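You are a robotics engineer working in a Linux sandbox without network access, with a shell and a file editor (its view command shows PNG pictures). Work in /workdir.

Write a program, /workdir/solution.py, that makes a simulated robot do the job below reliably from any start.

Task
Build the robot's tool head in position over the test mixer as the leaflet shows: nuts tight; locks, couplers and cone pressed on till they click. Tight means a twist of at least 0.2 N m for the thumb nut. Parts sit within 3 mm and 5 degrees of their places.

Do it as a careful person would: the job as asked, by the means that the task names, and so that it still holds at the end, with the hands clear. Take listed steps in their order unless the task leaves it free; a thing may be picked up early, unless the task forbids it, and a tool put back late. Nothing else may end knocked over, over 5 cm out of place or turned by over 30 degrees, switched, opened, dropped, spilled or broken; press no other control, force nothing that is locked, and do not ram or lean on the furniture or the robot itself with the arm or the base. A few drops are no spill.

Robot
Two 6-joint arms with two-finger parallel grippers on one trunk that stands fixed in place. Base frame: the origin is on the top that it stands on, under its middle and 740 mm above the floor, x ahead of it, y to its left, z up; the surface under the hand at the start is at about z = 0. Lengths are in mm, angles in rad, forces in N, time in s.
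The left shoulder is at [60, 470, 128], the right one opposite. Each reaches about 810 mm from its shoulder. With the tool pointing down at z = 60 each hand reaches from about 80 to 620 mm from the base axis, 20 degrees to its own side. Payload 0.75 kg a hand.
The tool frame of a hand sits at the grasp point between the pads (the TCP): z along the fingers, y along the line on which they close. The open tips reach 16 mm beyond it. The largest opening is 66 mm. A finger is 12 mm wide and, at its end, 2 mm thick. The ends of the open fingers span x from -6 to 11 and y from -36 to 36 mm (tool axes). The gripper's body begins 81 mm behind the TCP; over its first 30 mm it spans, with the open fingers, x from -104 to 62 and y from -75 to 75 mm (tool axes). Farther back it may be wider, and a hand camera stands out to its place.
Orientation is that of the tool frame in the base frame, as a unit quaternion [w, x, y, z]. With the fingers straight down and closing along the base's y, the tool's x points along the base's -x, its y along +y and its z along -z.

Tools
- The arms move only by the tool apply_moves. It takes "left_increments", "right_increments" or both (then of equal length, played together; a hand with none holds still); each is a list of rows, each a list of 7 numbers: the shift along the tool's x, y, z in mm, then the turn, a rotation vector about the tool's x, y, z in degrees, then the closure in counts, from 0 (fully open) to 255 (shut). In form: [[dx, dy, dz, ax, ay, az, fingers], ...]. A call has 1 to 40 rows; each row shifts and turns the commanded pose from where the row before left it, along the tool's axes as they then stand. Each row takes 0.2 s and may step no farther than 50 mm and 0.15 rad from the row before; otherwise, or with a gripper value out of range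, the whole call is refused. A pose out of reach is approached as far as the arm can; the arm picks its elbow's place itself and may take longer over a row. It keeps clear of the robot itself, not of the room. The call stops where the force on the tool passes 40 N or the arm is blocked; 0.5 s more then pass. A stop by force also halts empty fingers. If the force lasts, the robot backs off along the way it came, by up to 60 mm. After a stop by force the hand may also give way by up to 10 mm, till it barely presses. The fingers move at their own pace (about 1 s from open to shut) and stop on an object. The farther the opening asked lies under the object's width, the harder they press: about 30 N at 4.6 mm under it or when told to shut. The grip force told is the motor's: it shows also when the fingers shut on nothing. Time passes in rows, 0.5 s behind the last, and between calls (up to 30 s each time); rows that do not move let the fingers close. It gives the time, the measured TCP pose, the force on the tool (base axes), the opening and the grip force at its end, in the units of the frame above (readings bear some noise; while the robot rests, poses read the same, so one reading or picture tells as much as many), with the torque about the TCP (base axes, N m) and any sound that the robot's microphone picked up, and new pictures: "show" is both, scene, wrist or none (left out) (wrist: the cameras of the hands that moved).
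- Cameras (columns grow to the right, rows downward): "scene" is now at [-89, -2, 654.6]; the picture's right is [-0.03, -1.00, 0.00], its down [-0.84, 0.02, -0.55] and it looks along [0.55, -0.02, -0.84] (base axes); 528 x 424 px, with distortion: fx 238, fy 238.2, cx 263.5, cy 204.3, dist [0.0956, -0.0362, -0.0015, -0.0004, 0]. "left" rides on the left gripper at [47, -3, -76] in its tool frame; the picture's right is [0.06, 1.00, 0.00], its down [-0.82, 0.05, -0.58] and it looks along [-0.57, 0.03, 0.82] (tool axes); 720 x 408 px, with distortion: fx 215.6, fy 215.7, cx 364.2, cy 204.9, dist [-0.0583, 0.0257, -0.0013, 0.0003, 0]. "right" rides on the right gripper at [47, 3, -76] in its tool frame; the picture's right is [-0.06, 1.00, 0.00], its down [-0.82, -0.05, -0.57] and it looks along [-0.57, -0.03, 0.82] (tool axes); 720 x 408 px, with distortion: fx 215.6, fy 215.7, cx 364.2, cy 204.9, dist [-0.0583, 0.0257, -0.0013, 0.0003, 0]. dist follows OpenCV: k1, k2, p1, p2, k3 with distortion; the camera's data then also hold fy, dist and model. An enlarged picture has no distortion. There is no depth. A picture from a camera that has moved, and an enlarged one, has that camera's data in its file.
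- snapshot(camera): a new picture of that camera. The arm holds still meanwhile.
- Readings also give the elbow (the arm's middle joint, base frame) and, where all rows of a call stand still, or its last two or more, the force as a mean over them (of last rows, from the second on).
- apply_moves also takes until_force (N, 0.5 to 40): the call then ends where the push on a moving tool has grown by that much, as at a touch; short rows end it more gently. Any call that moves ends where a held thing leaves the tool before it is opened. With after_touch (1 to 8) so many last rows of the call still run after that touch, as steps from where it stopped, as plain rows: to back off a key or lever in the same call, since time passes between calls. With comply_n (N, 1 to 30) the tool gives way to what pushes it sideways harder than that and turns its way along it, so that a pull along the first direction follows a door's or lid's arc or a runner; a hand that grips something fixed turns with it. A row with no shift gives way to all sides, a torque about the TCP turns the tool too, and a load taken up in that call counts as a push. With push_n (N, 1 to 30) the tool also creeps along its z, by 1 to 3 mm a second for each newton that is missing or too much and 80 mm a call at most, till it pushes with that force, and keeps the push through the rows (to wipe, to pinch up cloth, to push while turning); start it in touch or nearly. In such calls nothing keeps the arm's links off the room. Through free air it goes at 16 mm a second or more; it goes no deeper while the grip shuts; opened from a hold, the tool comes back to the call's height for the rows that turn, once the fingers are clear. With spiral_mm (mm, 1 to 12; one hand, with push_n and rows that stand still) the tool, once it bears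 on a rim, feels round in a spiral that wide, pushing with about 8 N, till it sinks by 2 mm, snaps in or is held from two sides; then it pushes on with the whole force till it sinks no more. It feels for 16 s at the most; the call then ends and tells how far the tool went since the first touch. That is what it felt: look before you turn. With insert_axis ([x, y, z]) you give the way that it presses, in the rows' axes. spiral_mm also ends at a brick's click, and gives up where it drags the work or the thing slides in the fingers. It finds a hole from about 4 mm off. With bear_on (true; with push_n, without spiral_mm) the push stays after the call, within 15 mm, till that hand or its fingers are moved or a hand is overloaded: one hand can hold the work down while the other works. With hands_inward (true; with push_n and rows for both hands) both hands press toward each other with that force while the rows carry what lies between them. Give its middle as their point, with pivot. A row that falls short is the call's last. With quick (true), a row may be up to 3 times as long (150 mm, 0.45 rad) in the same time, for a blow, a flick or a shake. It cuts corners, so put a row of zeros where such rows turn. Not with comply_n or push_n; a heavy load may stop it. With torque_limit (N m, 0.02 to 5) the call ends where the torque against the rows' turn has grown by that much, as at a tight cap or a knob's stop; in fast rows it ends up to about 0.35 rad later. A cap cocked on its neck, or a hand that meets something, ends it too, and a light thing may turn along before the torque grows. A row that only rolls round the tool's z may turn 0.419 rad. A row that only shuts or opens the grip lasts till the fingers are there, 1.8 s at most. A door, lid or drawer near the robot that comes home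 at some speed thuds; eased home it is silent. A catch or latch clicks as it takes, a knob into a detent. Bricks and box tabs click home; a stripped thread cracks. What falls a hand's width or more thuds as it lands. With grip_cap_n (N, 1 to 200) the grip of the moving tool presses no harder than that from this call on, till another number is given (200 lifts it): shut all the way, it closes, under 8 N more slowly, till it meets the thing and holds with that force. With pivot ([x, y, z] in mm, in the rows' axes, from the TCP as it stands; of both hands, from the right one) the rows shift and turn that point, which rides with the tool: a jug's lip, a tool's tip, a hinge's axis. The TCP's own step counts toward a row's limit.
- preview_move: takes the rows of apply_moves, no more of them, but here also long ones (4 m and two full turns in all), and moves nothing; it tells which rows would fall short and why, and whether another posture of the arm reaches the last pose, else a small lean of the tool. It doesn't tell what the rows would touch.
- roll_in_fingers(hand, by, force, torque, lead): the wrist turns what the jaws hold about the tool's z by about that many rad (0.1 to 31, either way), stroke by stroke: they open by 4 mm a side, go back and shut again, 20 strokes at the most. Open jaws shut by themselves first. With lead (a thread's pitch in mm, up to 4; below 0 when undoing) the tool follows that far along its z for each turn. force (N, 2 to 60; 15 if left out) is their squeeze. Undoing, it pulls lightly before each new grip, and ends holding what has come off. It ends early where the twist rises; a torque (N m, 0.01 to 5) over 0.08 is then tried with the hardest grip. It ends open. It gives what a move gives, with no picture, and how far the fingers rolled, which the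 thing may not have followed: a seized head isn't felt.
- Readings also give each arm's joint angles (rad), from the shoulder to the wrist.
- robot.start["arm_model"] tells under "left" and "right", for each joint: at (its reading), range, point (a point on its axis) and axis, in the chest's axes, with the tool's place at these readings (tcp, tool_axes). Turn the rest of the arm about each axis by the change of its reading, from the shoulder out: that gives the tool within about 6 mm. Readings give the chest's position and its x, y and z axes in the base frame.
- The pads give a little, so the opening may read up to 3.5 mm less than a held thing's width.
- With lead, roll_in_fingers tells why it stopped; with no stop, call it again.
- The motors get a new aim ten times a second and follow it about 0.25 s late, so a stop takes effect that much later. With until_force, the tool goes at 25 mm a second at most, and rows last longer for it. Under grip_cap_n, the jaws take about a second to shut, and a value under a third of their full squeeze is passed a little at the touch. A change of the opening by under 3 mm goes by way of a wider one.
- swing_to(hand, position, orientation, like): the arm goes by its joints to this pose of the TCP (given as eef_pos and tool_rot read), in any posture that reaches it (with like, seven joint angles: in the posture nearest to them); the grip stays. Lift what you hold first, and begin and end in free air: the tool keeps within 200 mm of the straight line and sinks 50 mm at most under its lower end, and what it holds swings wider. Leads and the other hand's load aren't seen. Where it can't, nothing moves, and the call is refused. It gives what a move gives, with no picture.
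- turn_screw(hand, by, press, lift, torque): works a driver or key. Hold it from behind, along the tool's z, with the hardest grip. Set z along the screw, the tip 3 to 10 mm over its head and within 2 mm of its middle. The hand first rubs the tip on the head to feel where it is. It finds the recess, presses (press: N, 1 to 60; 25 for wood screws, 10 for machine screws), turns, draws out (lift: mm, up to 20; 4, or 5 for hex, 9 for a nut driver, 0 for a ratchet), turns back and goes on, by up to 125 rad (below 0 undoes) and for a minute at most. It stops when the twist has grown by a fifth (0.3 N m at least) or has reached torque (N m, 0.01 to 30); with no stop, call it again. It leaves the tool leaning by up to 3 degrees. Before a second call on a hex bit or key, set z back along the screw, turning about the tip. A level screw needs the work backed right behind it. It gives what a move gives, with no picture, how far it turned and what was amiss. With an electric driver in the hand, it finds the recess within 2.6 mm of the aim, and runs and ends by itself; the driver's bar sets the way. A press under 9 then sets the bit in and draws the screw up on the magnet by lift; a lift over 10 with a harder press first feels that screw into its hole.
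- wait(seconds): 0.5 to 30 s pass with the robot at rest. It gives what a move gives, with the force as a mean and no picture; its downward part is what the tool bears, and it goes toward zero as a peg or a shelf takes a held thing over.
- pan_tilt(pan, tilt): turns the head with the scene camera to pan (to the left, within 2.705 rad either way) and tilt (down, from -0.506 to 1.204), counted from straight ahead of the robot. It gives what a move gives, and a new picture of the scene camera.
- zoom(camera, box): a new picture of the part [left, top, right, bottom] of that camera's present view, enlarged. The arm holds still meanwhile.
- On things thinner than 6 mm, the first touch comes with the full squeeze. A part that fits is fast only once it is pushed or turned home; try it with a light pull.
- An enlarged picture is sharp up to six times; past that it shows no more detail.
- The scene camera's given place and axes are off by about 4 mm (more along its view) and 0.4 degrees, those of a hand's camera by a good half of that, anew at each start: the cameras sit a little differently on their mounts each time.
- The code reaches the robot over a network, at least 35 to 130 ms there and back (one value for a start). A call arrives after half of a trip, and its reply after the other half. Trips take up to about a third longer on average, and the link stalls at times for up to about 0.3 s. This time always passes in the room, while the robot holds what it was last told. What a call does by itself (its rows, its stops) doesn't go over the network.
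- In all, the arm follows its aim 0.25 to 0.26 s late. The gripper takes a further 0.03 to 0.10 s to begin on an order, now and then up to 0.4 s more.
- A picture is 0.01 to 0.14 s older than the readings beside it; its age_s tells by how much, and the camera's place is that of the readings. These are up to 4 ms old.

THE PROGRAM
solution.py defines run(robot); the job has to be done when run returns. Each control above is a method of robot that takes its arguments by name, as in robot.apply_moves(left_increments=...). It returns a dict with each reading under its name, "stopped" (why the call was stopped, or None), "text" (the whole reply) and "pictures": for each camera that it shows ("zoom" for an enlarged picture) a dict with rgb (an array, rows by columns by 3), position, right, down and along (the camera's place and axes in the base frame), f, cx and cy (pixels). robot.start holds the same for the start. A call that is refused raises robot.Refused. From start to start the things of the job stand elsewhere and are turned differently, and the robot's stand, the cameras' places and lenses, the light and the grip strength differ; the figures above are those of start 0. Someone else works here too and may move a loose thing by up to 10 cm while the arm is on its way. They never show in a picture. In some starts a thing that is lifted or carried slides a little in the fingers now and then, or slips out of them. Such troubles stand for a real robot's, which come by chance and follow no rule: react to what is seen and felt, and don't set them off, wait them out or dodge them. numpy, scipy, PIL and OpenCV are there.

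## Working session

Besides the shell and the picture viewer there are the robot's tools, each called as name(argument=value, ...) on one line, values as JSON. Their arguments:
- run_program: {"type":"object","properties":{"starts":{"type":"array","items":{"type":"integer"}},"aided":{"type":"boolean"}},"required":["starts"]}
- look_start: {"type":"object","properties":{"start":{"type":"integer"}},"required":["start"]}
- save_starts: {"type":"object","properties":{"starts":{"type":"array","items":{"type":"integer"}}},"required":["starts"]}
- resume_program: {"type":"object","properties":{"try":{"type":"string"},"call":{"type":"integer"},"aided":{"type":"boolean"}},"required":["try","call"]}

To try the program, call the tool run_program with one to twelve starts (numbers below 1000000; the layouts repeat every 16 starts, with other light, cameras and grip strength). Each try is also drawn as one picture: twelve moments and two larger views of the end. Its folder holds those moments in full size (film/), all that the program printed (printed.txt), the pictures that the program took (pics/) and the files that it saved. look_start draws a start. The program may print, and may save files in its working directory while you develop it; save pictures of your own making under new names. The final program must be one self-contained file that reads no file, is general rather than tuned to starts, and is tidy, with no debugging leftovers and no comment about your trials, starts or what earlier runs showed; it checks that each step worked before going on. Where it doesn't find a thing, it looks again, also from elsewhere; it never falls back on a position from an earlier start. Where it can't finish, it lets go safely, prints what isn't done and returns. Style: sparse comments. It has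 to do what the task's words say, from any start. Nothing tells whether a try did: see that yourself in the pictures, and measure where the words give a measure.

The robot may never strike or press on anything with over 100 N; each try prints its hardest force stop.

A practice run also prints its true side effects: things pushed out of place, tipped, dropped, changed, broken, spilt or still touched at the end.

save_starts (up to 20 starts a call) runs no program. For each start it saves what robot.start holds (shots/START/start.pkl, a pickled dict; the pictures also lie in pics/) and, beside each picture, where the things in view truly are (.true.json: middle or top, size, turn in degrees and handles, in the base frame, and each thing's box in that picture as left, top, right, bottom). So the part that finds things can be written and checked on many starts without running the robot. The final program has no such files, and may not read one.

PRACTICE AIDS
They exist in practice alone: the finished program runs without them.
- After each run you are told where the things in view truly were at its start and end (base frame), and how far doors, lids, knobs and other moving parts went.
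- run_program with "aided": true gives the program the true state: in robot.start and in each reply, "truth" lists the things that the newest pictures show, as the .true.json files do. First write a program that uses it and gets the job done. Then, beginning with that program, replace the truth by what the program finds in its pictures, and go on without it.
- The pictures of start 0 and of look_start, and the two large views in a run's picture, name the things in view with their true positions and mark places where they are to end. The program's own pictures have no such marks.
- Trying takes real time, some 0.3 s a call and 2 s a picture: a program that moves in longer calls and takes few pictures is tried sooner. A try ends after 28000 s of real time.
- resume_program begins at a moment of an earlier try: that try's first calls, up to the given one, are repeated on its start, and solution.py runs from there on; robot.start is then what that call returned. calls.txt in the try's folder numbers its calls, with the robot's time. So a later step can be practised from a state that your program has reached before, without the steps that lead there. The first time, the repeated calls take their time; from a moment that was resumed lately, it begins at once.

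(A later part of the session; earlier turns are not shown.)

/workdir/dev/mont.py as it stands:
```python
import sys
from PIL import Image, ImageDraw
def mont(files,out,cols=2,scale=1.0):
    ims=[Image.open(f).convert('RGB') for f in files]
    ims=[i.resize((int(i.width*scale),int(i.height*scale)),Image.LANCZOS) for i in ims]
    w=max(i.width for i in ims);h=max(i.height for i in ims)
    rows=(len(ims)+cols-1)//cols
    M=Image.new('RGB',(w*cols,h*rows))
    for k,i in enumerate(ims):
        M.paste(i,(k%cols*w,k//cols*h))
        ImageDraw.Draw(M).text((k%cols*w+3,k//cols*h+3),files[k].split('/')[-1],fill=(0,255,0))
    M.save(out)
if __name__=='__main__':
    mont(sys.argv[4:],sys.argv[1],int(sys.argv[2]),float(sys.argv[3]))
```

View /workdir/dev/m.png

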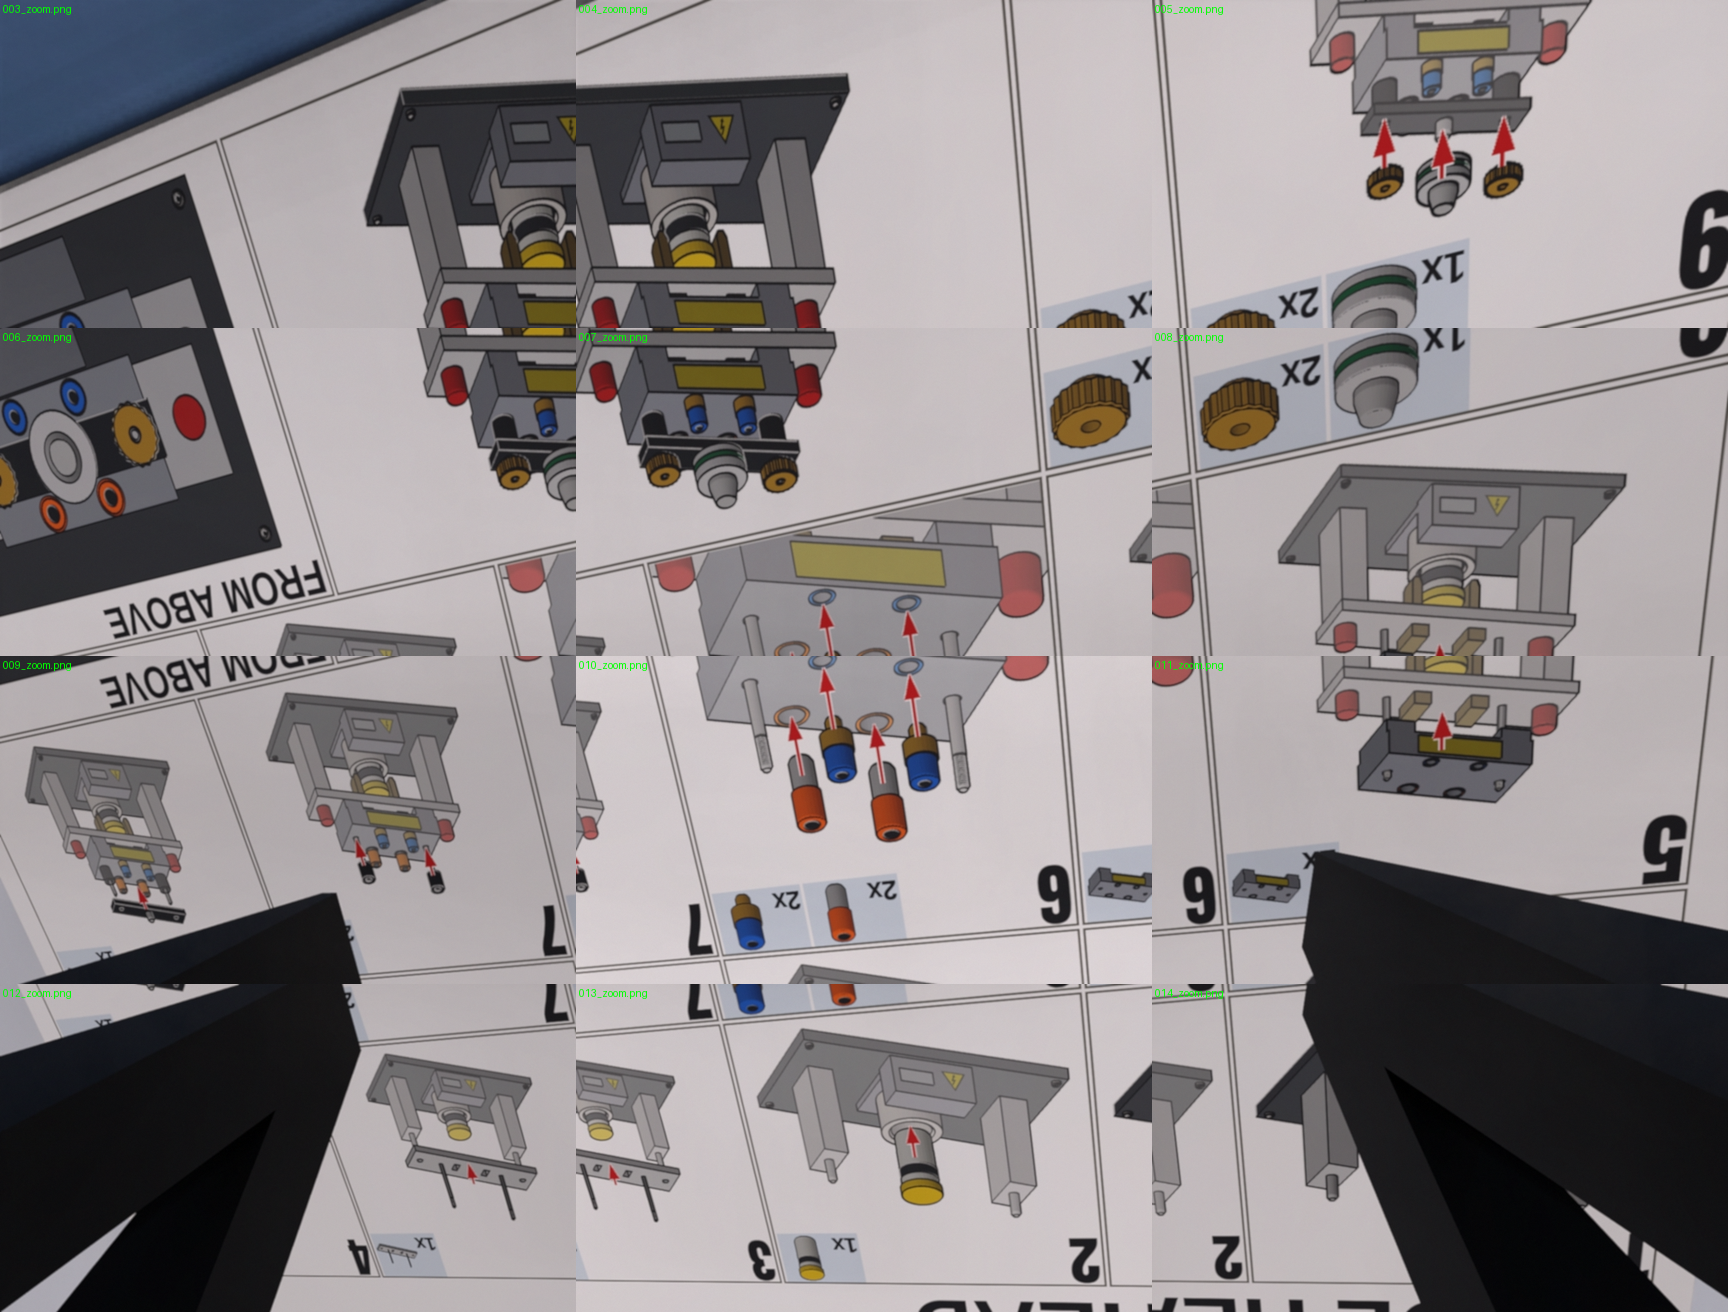

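```bash
cd /workdir; cat > solution.py <<'EOF'
import numpy as np
from scipy.spatial.transform import Rotation as Rot
from PIL import Image

def qR(q): return Rot.from_quat([q[1],q[2],q[3],q[0]]).as_matrix()
def Rq(R):
    q=Rot.from_matrix(R).as_quat(); return [q[3],q[0],q[1],q[2]]
DOWN=np.diag([-1.,1,-1])
def run(robot):
    s=robot.start
    R=Rot.from_euler('z',-18,degrees=True).as_matrix()@Rot.from_euler('y',-52,degrees=True).as_matrix()@DOWN
    cam=np.array([315,-410,330.])
    p=cam-R@np.array([47,3,-76.])
    r=robot.swing_to(hand='right',position=list(p),orientation=Rq(R))
    r=robot.snapshot(camera='right')
    for y in (0,55,110):
        for x in (240,330,420):
            r=robot.zoom(camera='right',box=[x,y,x+120,y+68])
    cam=np.array([315,-430,190.])
    p=cam-R@np.array([47,3,-76.])
    r=robot.swing_to(hand='right',position=list(p),orientation=Rq(R))
    r=robot.snapshot(camera='right')
    for y in (20,75,):
        for x in (240,330,420):
            r=robot.zoom(camera='right',box=[x,y,x+120,y+68])
EOF
```

```text
(no output)
```

run_program(starts=[0])

```text
start 0: the program ran to its end; ended at 4 s after 19 calls; force stops 0; side effects: none; picture: runs/005_start0/film.png
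truly, at the start (base frame, mm): setting vial middle [157.0, 101.0, 31.0], turned -98.0 degrees; carrier plate middle [370.0, 206.0, 43.0], turned -95.0 degrees; gripper finger middle [265.0, -235.0, 35.0], turned -90.0 degrees; gripper finger middle [265.0, -290.0, 35.0], turned -90.0 degrees; gripper body middle [264.0, 251.0, 17.0], turned -95.0 degrees; finger sensor middle [325.0, -235.0, 23.0], turned -90.0 degrees; spacer sleeve middle [162.0, 383.0, 10.0], turned -127.0 degrees; finger sensor middle [325.0, -290.0, 23.0], turned -90.0 degrees; spacer sleeve middle [387.0, 334.0, 10.0], turned -66.0 degrees; flange bar middle [459.0, 194.0, 10.0], turned -88.0 degrees; air coupler middle [265.0, -355.0, 26.0], turned -90.0 degrees; thumb nut middle [231.0, -458.0, 7.0], turned -99.0 degrees; dock lock middle [417.0, -146.0, 9.0], turned -73.0 degrees; air coupler middle [325.0, -355.0, 26.0], turned -90.0 degrees; thumb nut middle [323.0, -507.0, 7.0], turned -100.0 degrees; dock lock middle [415.0, -317.0, 9.0], turned -114.0 degrees
truly, at the end (base frame, mm): setting vial middle [157.0, 101.0, 31.0], turned -98.0 degrees; carrier plate middle [370.0, 206.0, 43.0], turned -95.0 degrees; gripper finger middle [265.0, -235.0, 35.0], turned -90.0 degrees; gripper finger middle [265.0, -290.0, 35.0], turned -90.0 degrees; gripper body middle [264.0, 251.0, 17.0], turned -95.0 degrees; finger sensor middle [325.0, -235.0, 23.0], turned -90.0 degrees; spacer sleeve middle [162.0, 383.0, 10.0], turned -127.0 degrees; finger sensor middle [325.0, -290.0, 23.0], turned -90.0 degrees; spacer sleeve middle [387.0, 334.0, 10.0], turned -66.0 degrees; flange bar middle [459.0, 194.0, 10.0], turned -88.0 degrees; air coupler middle [265.0, -355.0, 26.0], turned -90.0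 degrees; thumb nut middle [231.0, -458.0, 7.0], turned -99.0 degrees; dock lock middle [417.0, -146.0, 9.0], turned -73.0 degrees; air coupler middle [325.0, -355.0, 26.0], turned -90.0 degrees; thumb nut middle [323.0, -507.0, 7.0], turned -100.0 degrees; dock lock middle [415.0, -317.0, 9.0], turned -114.0 degrees
```

```bash
cd /workdir; python3 - <<'EOF'
import glob
from PIL import Image
fs=sorted(glob.glob('runs/005_start0/pics/*_zoom.png'))
print(fs)
def grid(fs,out,s=1):
    M=Image.new('RGB',(660*2+720,374*(len(fs)//3-1)+408) if 0 else (540*2+720,330*(len(fs)//3-1)+408))
    for k,f in enumerate(fs):
        M.paste(Image.open(f),(k%3*540,k//3*330))
    M.rotate(180).save(out)
grid(fs[:9],'dev/m.png');grid(fs[9:],'dev/m2.png')
EOF
```

```text
['runs/005_start0/pics/003_zoom.png', 'runs/005_start0/pics/004_zoom.png', 'runs/005_start0/pics/005_zoom.png', 'runs/005_start0/pics/006_zoom.png', 'runs/005_start0/pics/007_zoom.png', 'runs/005_start0/pics/008_zoom.png', 'runs/005_start0/pics/009_zoom.png', 'runs/005_start0/pics/010_zoom.png', 'runs/005_start0/pics/011_zoom.png', 'runs/005_start0/pics/014_zoom.png', 'runs/005_start0/pics/015_zoom.png', 'runs/005_start0/pics/016_zoom.png', 'runs/005_start0/pics/017_zoom.png', 'runs/005_start0/pics/018_zoom.png', 'runs/005_start0/pics/019_zoom.png']
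```

View /workdir/dev/m.png

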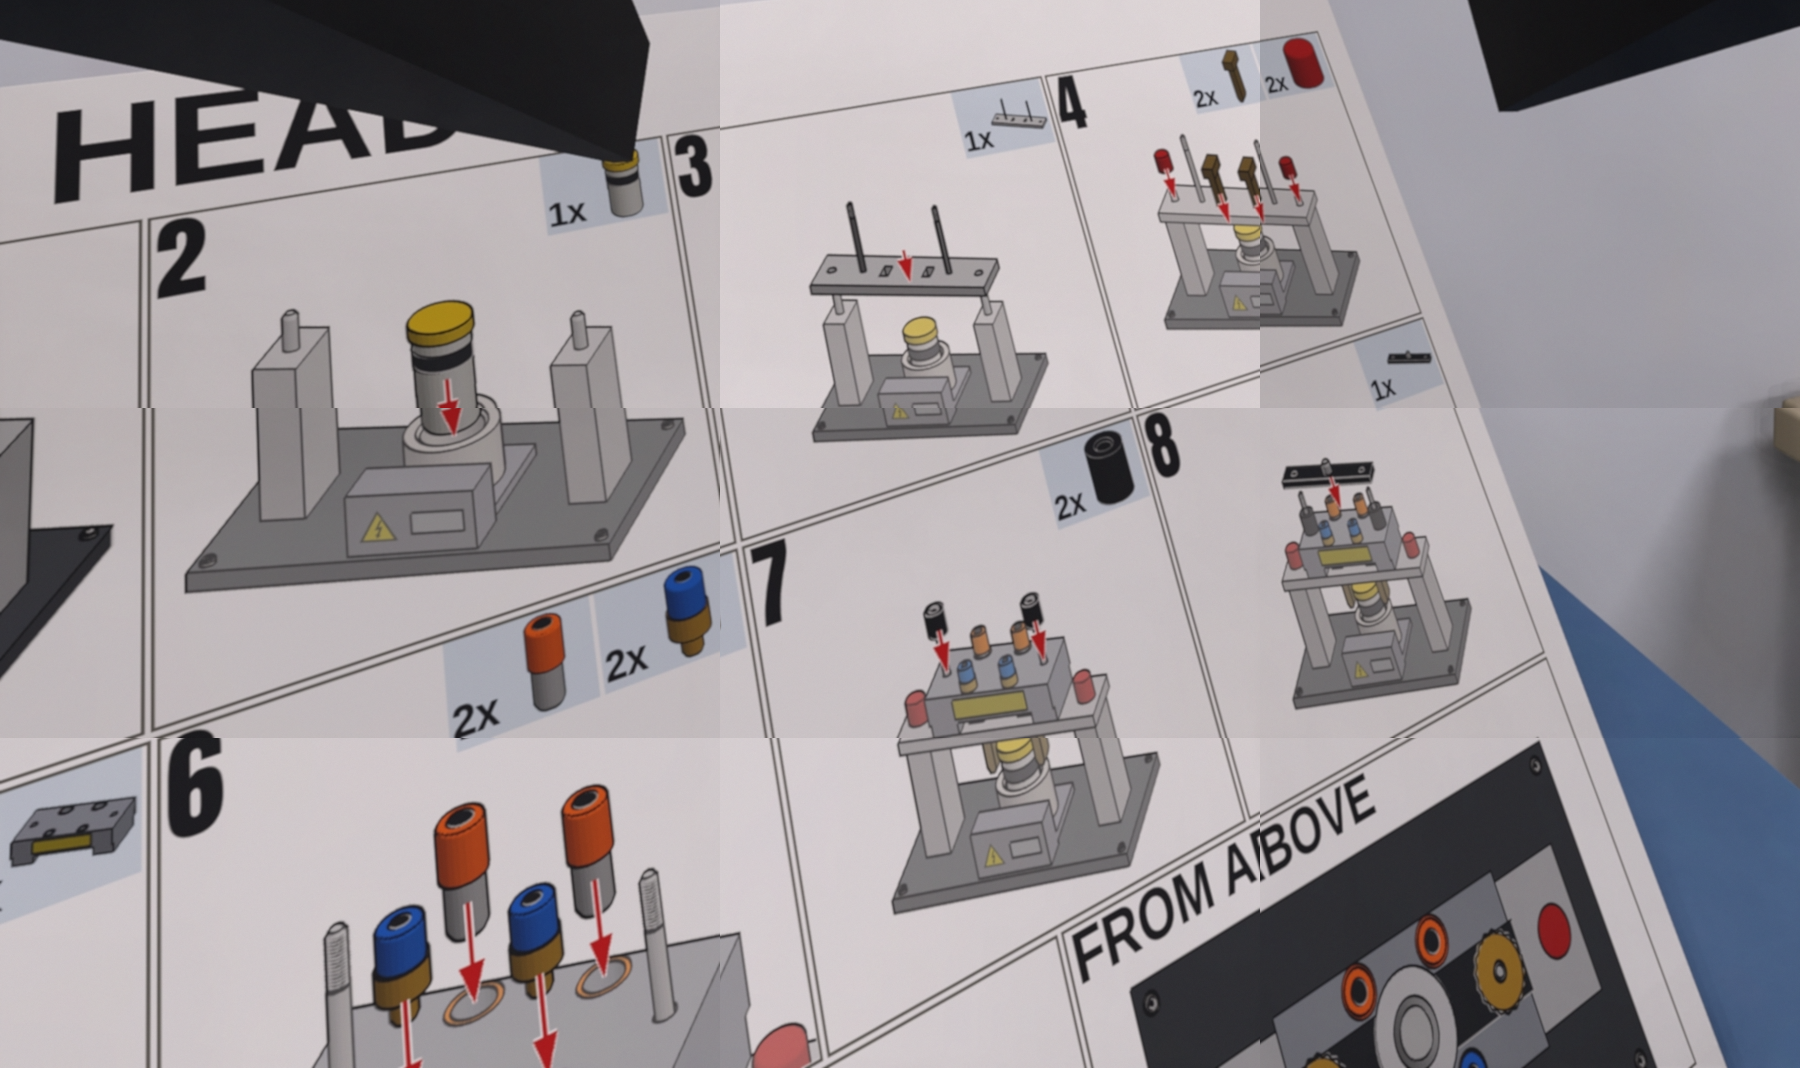

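View /workdir/dev/m2.png

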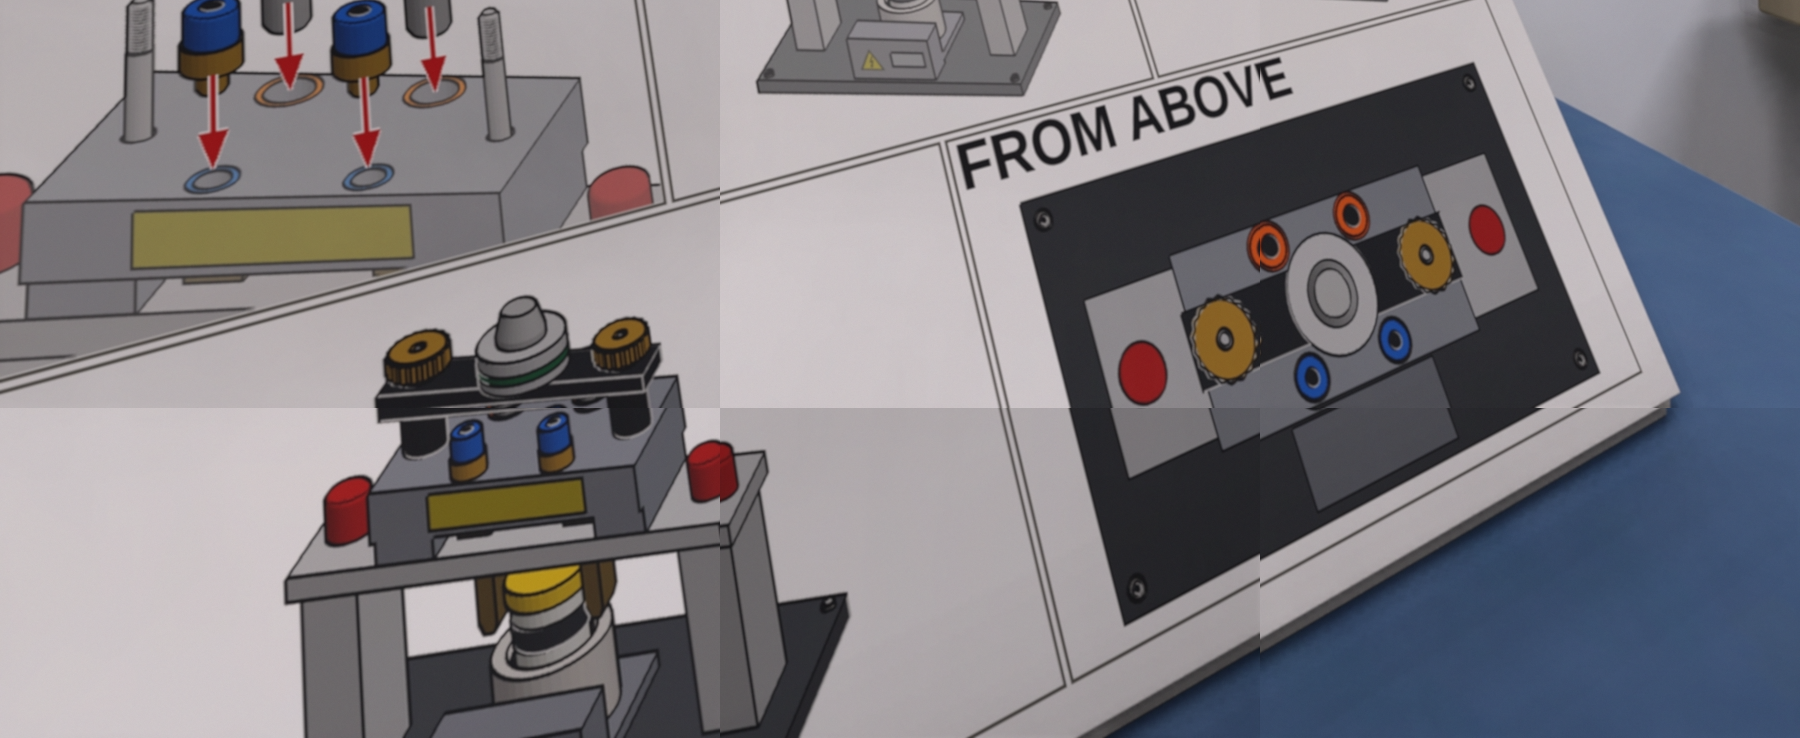

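```bash
cd /workdir; python3 - <<'EOF'
import json,glob,pickle
from PIL import Image
M=Image.new('RGB',(528*4,330*4))
for s in range(16):
    d=pickle.load(open(f'shots/{s}/start.pkl','rb'))
    M.paste(Image.fromarray(d['pictures']['scene']['rgb'][:330]),(s%4*528,s//4*330))
    T={}
    for c in ('scene','left','right'):
        for t in json.load(open(f'shots/{s}/pics/000_{c}.true.json'))['things']:
            T[(t['name'],tuple(t['centre']))]=t
    print(s,d['head pan, tilt'],d['chest position'],' | '.join(f"{k[0].split()[-1][:5]} {int(k[1][0])},{int(k[1][1])}"+(f" y{int(t['yaw'])}" if k[0].split()[-1] in('plate','body','bar','finger') else '') for k,t in sorted(T.items()) if 'sensor' not in k[0] and 'coupler' not in k[0]))
M.save('dev/m.png')
EOF
```

```text
0 [-0.028, 0.99] [-0.1, 0.1, 127.9] plate 370,206 y-95 | lock 415,-317 | lock 417,-146 | bar 459,194 y-88 | body 264,251 y-95 | finge 265,-290 y-90 | finge 265,-235 y-90 | vial 157,101 | sleev 162,383 | sleev 387,334 | nut 231,-458 | nut 323,-507
1 [-0.269, 1.119] [-0.2, 0.1, 128.1] plate 355,135 y-92 | lock 410,-296 | lock 425,-217 | bar 455,41 y-92 | body 159,186 y-82 | finge 265,-340 y-90 | finge 265,-285 y-90 | vial 181,67 | sleev 243,325 | sleev 428,238 | nut 177,-397 | nut 218,-533
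2 [-0.248, 1.016] [-0.1, 0.1, 127.9] plate 348,143 y-79 | lock 377,-384 | lock 453,-266 | bar 491,106 y-53 | body 147,141 y-78 | finge 265,-340 y-90 | finge 265,-285 y-90 | vial 237,107 | sleev 202,302 | sleev 385,292 | nut 272,-529 | nut 370,-549
3 [-0.155, 1.065] [0.0, -0.2, 128.0] plate 325,120 y-81 | lock 436,-196 | lock 438,-295 | bar 497,56 y-128 | body 141,107 y-77 | finge 265,-340 y-90 | finge 265,-285 y-90 | vial 240,61 | sleev 225,192 | sleev 242,273 | nut 171,-398 | nut 205,-453
4 [-0.086, 1.103] [0.1, 0.0, 127.9] plate 304,197 y-94 | lock 327,-300 | lock 350,-121 | bar 411,82 y-76 | body 117,188 y-107 | finge 215,-290 y-90 | finge 215,-235 y-90 | vial 321,17 | sleev 177,315 | sleev 226,392 | nut 76,-334 | nut 262,-449
5 [-0.291, 0.902] [0.1, 0.0, 128.0] plate 341,95 y-105 | lock 339,-269 | lock 381,-291 | bar 505,110 y-65 | body 209,151 y-79 | finge 265,-390 y-90 | finge 265,-335 y-90 | vial 378,-53 | sleev 365,303 | sleev 449,204 | nut 244,-542 | nut 398,-582
6 [-0.255, 1.096] [-0.1, -0.2, 128.2] plate 359,162 y-93 | lock 382,-247 | lock 432,-353 | bar 445,196 y-107 | body 151,192 y-105 | finge 265,-340 y-90 | finge 265,-285 y-90 | vial 241,59 | sleev 185,311 | sleev 377,345 | nut 239,-473 | nut 271,-555
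7 [-0.164, 0.998] [0.0, -0.0, 127.9] plate 327,185 y-94 | lock 402,-268 | lock 415,-343 | bar 424,20 y-87 | body 120,49 y-109 | finge 265,-340 y-90 | finge 265,-285 y-90 | vial 291,47 | sleev 232,251 | sleev 418,309 | nut 215,-441 | nut 356,-555
8 [-0.091, 1.119] [0.1, 0.1, 128.0] plate 349,182 y-100 | lock 343,-224 | lock 428,-333 | bar 558,31 y-100 | body 142,102 y-73 | finge 265,-340 y-90 | finge 265,-285 y-90 | vial 255,42 | sleev 138,229 | sleev 232,354 | nut 192,-496 | nut 302,-484
9 [-0.077, 1.005] [0.0, 0.0, 128.0] plate 350,220 y-75 | lock 364,-247 | lock 445,-284 | bar 487,228 y-106 | body 160,241 y-61 | finge 265,-290 y-90 | finge 265,-235 y-90 | vial 178,65 | sleev 182,334 | sleev 284,366 | nut 241,-440 | nut 372,-476
10 [-0.108, 1.011] [-0.0, -0.0, 128.1] plate 348,183 y-89 | lock 336,-219 | lock 457,-257 | bar 465,129 y-104 | body 258,195 y-73 | finge 265,-340 y-90 | finge 265,-285 y-90 | vial 198,48 | sleev 192,339 | sleev 442,232 | nut 194,-490 | nut 353,-486
11 [-0.098, 1.087] [0.1, 0.2, 127.9] plate 344,115 y-91 | lock 364,-356 | lock 405,-276 | bar 464,111 y-75 | body 164,194 y-117 | finge 265,-340 y-90 | finge 265,-285 y-90 | vial 118,-67 | sleev 282,351 | sleev 447,213 | nut 192,-425 | nut 284,-483
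12 [-0.178, 0.993] [0.1, 0.1, 128.0] plate 333,120 y-97 | lock 410,-275 | lock 482,-184 | bar 448,74 y-62 | body 187,177 y-52 | finge 265,-340 y-90 | finge 265,-285 y-90 | vial 365,-41 | sleev 139,284 | sleev 382,251 | nut 195,-456 | nut 345,-530
13 [-0.262, 0.948] [-0.1, 0.1, 128.1] plate 331,116 y-90 | lock 393,-369 | lock 484,-274 | bar 496,114 y-103 | body 185,176 y-122 | finge 265,-340 y-90 | finge 265,-285 y-90 | vial 198,-12 | sleev 366,255 | sleev 437,226 | nut 179,-478 | nut 202,-383
14 [-0.047, 1.054] [0.1, 0.0, 128.0] plate 371,266 y-89 | lock 458,-79 | lock 467,-225 | bar 450,173 y-114 | body 117,153 y-95 | finge 265,-240 y-90 | finge 265,-185 y-90 | vial 189,118 | sleev 212,348 | sleev 375,406 | nut 219,-284 | nut 337,-375
15 [-0.035, 0.932] [0.0, 0.2, 128.2] plate 346,209 y-92 | lock 359,-128 | lock 491,-128 | bar 502,151 y-105 | body 132,187 y-84 | finge 265,-240 y-90 | finge 265,-185 y-90 | vial 222,164 | sleev 189,431 | sleev 253,450 | nut 132,-341 | nut 371,-365
```

View /workdir/dev/m.png

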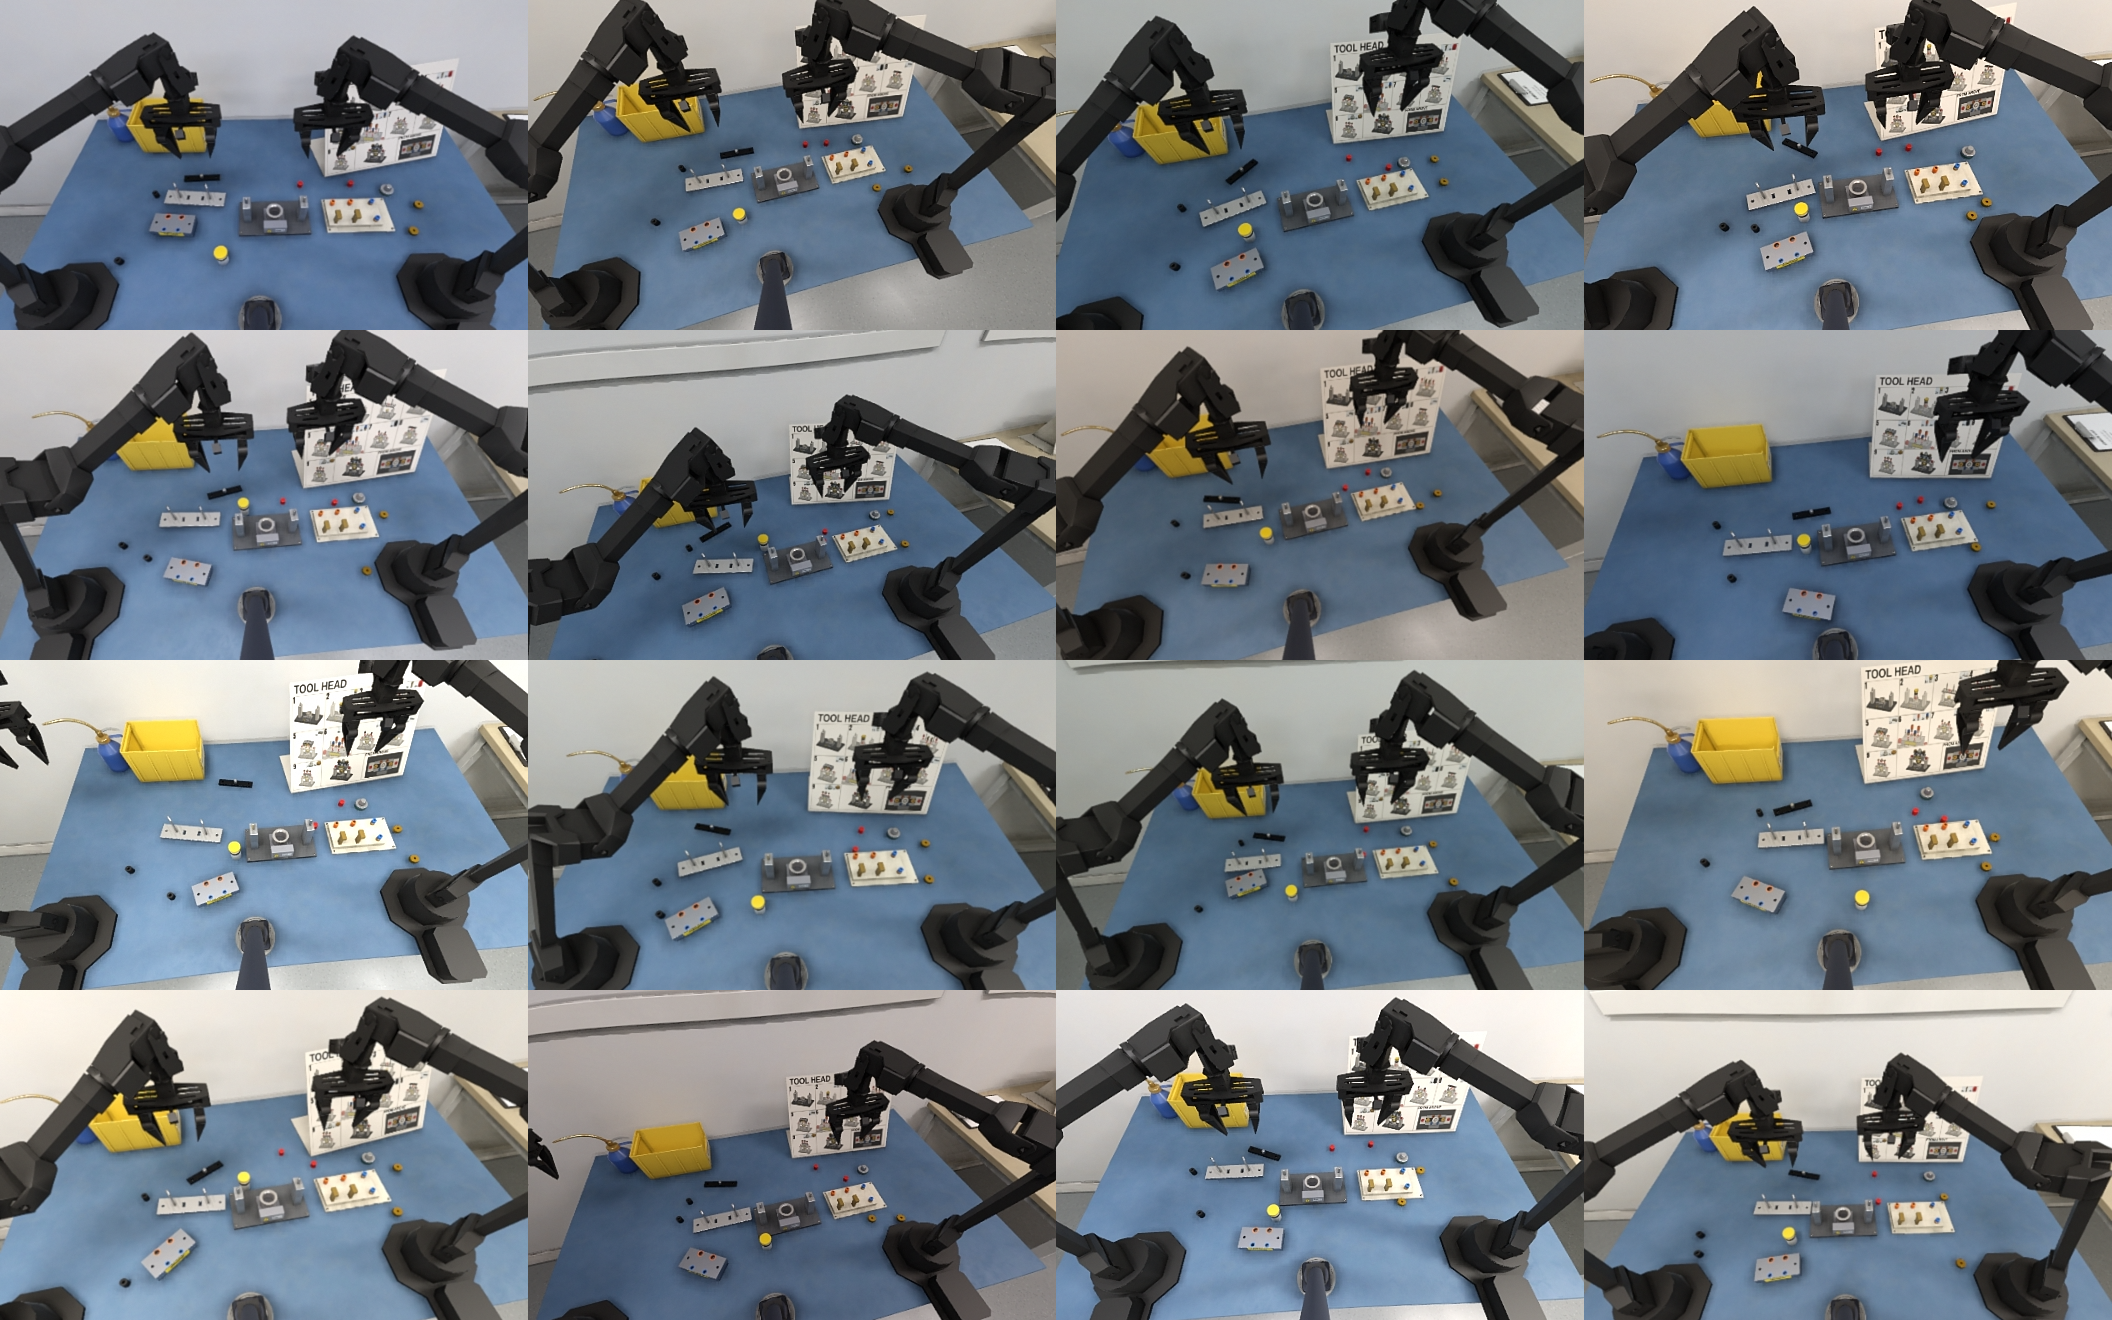

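```bash
cd /workdir; cat > solution.py <<'EOF'
import numpy as np, os, sys, time
from scipy.spatial.transform import Rotation as Rot

def qR(q): return Rot.from_quat([q[1],q[2],q[3],q[0]]).as_matrix()
def Rq(R):
    q=Rot.from_matrix(R).as_quat(); return [q[3],q[0],q[1],q[2]]
DOWN=np.diag([-1.,1,-1])
def rz(d): return Rot.from_euler('z',d,degrees=True).as_matrix()
def ry(d): return Rot.from_euler('y',d,degrees=True).as_matrix()
def show(tag,r,h='right'):
    R=qR(r[h+'_tool_rot'])
    print(tag,r['clock'],r[h+'_eef_pos'],np.round(Rot.from_matrix(R@DOWN.T).as_rotvec(degrees=True),2),r[h+'_wrist_force'],r[h+'_joint angles'],r['stopped'])
def run(robot):
    print(os.getcwd(),os.listdir('.'),os.path.exists('/workdir/dev/mont.py'),[m for m in dir(robot) if m[0]!='_'])
    r=robot.swing_to(hand='right',position=[270,-80,200],orientation=Rq(DOWN)); show('swing',r)
    print(r.keys())
    Z=[0,0,0,0,0,0,0]
    for i in range(3):
        r=robot.apply_moves(right_increments=[Z]); show('zero',r)
    for ax in (0,1,2):
      for sg in (1,-1):
        for i in range(7):
            row=list(Z); row[ax]=sg*1.0
            r=robot.apply_moves(right_increments=[row]); show(f'ax{ax} {sg}',r)
    for d in (20,-20,20,-20):
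        r=robot.apply_moves(right_increments=[[0,0,d,0,0,0,0]]); show(f'z {d}',r)
        r=robot.wait(seconds=1); show('wait',r)
    r=robot.swing_to(hand='right',position=[270,-120,200],orientation=Rq(rz(90)@DOWN)); show('swing',r)
    r=robot.swing_to(hand='left',position=[270,130,200],orientation=Rq(rz(-90)@ry(-55)@DOWN)); show('swing',r,'left')
    robot.snapshot(camera='left')
    robot.zoom(camera='left',box=[220,0,500,158])
    r=robot.swing_to(hand='right',position=[270,-120,200],orientation=Rq(DOWN)); show('swing',r)
    robot.snapshot(camera='left')
    robot.zoom(camera='left',box=[220,60,500,218])
    r=robot.swing_to(hand='right',position=[270,-120,200],orientation=Rq(rz(-90)@DOWN)); show('swing',r)
    robot.snapshot(camera='left')
    robot.zoom(camera='left',box=[220,60,500,218])
EOF
```

```text
(no output)
```

run_program(starts=[0], aided=true)

```text
start 0: the program ran to its end; ended at 53 s after 64 calls; force stops 0; side effects: none; picture: runs/006_start0/film.png
truly, at the start (base frame, mm): setting vial middle [157.0, 101.0, 31.0], turned -98.0 degrees; carrier plate middle [370.0, 206.0, 43.0], turned -95.0 degrees; gripper finger middle [265.0, -235.0, 35.0], turned -90.0 degrees; gripper finger middle [265.0, -290.0, 35.0], turned -90.0 degrees; gripper body middle [264.0, 251.0, 17.0], turned -95.0 degrees; finger sensor middle [325.0, -235.0, 23.0], turned -90.0 degrees; spacer sleeve middle [162.0, 383.0, 10.0], turned -127.0 degrees; finger sensor middle [325.0, -290.0, 23.0], turned -90.0 degrees; spacer sleeve middle [387.0, 334.0, 10.0], turned -66.0 degrees; flange bar middle [459.0, 194.0, 10.0], turned -88.0 degrees; air coupler middle [265.0, -355.0, 26.0], turned -90.0 degrees; thumb nut middle [231.0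, -458.0, 7.0], turned -99.0 degrees; dock lock middle [417.0, -146.0, 9.0], turned -73.0 degrees; air coupler middle [325.0, -355.0, 26.0], turned -90.0 degrees; thumb nut middle [323.0, -507.0, 7.0], turned -100.0 degrees; dock lock middle [415.0, -317.0, 9.0], turned -114.0 degrees
truly, at the end (base frame, mm): setting vial middle [157.0, 101.0, 31.0], turned -98.0 degrees; carrier plate middle [370.0, 206.0, 43.0], turned -95.0 degrees; gripper finger middle [265.0, -235.0, 35.0], turned -90.0 degrees; gripper finger middle [265.0, -290.0, 35.0], turned -90.0 degrees; gripper body middle [264.0, 251.0, 17.0], turned -95.0 degrees; finger sensor middle [325.0, -235.0, 23.0], turned -90.0 degrees; spacer sleeve middle [162.0, 383.0, 10.0], turned -127.0 degrees; finger sensor middle [325.0, -290.0, 23.0], turned -90.0 degrees; flange bar middle [459.0, 194.0, 10.0], turned -88.0 degrees; air coupler middle [265.0, -355.0, 26.0], turned -90.0 degrees; thumb nut middle [231.0, -458.0, 7.0], turned -99.0 degrees; dock lock middle [417.0, -146.0, 9.0], turned -73.0 degrees; air coupler middle [325.0, -355.0, 26.0], turned -90.0 degrees; thumb nut middle [323.0, -507.0, 7.0], turned -100.0 degrees; dock lock middle [415.0, -317.0, 9.0], turned -114.0 degrees; changer cone middle [383.0, -428.0, 16.0], turned -117.0 degrees
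 1.297, 0.002, 1.555, 1.079] None
ax2 1 29.7 [270.0, -78.8, 182.8] [-1.15  0.69 -0.11] [5.4, 10.9, 5.3] [1.077, 0.314, 0.0, 1.3, 0.002, 1.553, 1.079] None
ax2 -1 30.4 [270.0, -78.9, 182.4] [-1.15  0.69 -0.11] [3.5, 6.5, 1.6] [1.077, 0.312, 0.0, 1.302, 0.002, 1.552, 1.079] None
ax2 -1 31.2 [269.9, -79.1, 182.4] [-1.15  0.69 -0.11] [0.7, 1.4, -1.3] [1.077, 0.312, 0.0, 1.302, 0.002, 1.552, 1.079] None
ax2 -1 31.9 [269.8, -79.5, 182.5] [-1.26  0.8  -0.11] [0.4, 1.0, -2.5] [1.077, 0.312, 0.0, 1.302, 0.002, 1.555, 1.079] None
ax2 -1 32.7 [269.8, -79.5, 182.6] [-1.26  0.8  -0.11] [-0.1, 1.9, -2.8] [1.077, 0.312, 0.0, 1.302, 0.002, 1.555, 1.079] None
ax2 -1 33.5 [269.5, -80.3, 183.0] [-1.49  0.92 -0.11] [-1.3, -4.5, -4.9] [1.077, 0.312, 0.0, 1.3, 0.002, 1.559, 1.079] None
ax2 -1 34.2 [269.2, -80.8, 183.4] [-1.6   0.92 -0.11] [-3.0, -6.1, -6.6] [1.077, 0.312, 0.0, 1.3, 0.002, 1.562, 1.079] None
ax2 -1 35.0 [269.3, -80.1, 184.8] [-1.49  0.92 -0.11] [-4.5, -7.2, -7.5] [1.077, 0.312, 0.0, 1.295, 0.002, 1.567, 1.079] None
z 20 35.7 [269.6, -79.3, 170.4] [-1.03  0.57 -0.11] [5.2, 9.6, 3.9] [1.077, 0.312, 0.0, 1.342, 0.002, 1.51, 1.079] None
wait 37.3 [269.7, -79.7, 169.9] [-1.03  0.57 -0.11] [4.1, 8.0, 3.2] [1.077, 0.312, 0.0, 1.344, 0.002, 1.508, 1.079] None
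z -20 38.3 [269.6, -80.5, 184.5] [-1.6   0.92  0.  ] [-3.4, -7.1, -5.6] [1.077, 0.312, 0.0, 1.297, 0.002, 1.566, 1.079] None
wait 39.8 [269.5, -80.4, 185.6] [-1.49  0.8  -0.11] [-3.3, -5.8, -5.6] [1.077, 0.311, 0.0, 1.293, 0.002, 1.567, 1.079] None
z 20 40.6 [270.2, -78.8, 172.1] [-0.92  0.46 -0.11] [4.3, 8.3, 4.2] [1.077, 0.311, 0.0, 1.337, 0.002, 1.511, 1.079] None
wait 42.1 [270.1, -79.1, 171.3] [-0.92  0.46 -0.11] [4.0, 6.2, 5.2] [1.077, 0.311, 0.0, 1.34, 0.002, 1.508, 1.079] None
z -20 42.9 [269.4, -80.5, 184.4] [-1.49  0.8  -0.11] [-3.4, -7.5, -6.4] [1.077, 0.311, 0.0, 1.297, 0.002, 1.564, 1.079] None
wait 44.4 [269.5, -80.2, 185.7] [-1.49  0.8  -0.11] [-3.4, -5.8, -5.5] [1.077, 0.311, 0.0, 1.293, 0.002, 1.567, 1.079] None
swing 46.4 [270.5, -116.7, 183.9] [-0.64  2.54 89.82] [7.1, 12.4, 2.4] [1.033, 0.208, 0.0, 1.449, 0.0, 1.525, -0.534] None
swing 48.9 [270.0, 128.4, 189.8] [-43.13 -40.77 -82.47] [8.2, -7.2, 1.3] [0.7, -0.171, 0.0, 2.176, 1.096, 0.787, -1.55] None
swing 50.9 [270.6, -118.2, 184.1] [-1.95  1.26  0.46] [7.1, 11.1, 1.2] [1.03, 0.204, 0.0, 1.454, 0.003, 1.524, 1.023] None
swing 53.0 [270.8, -118.7, 184.5] [ -2.54  -0.64 -89.66] [7.3, 11.1, 2.7] [1.03, 0.202, 0.0, 1.454, 0.0, 1.524, 2.595] None
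```

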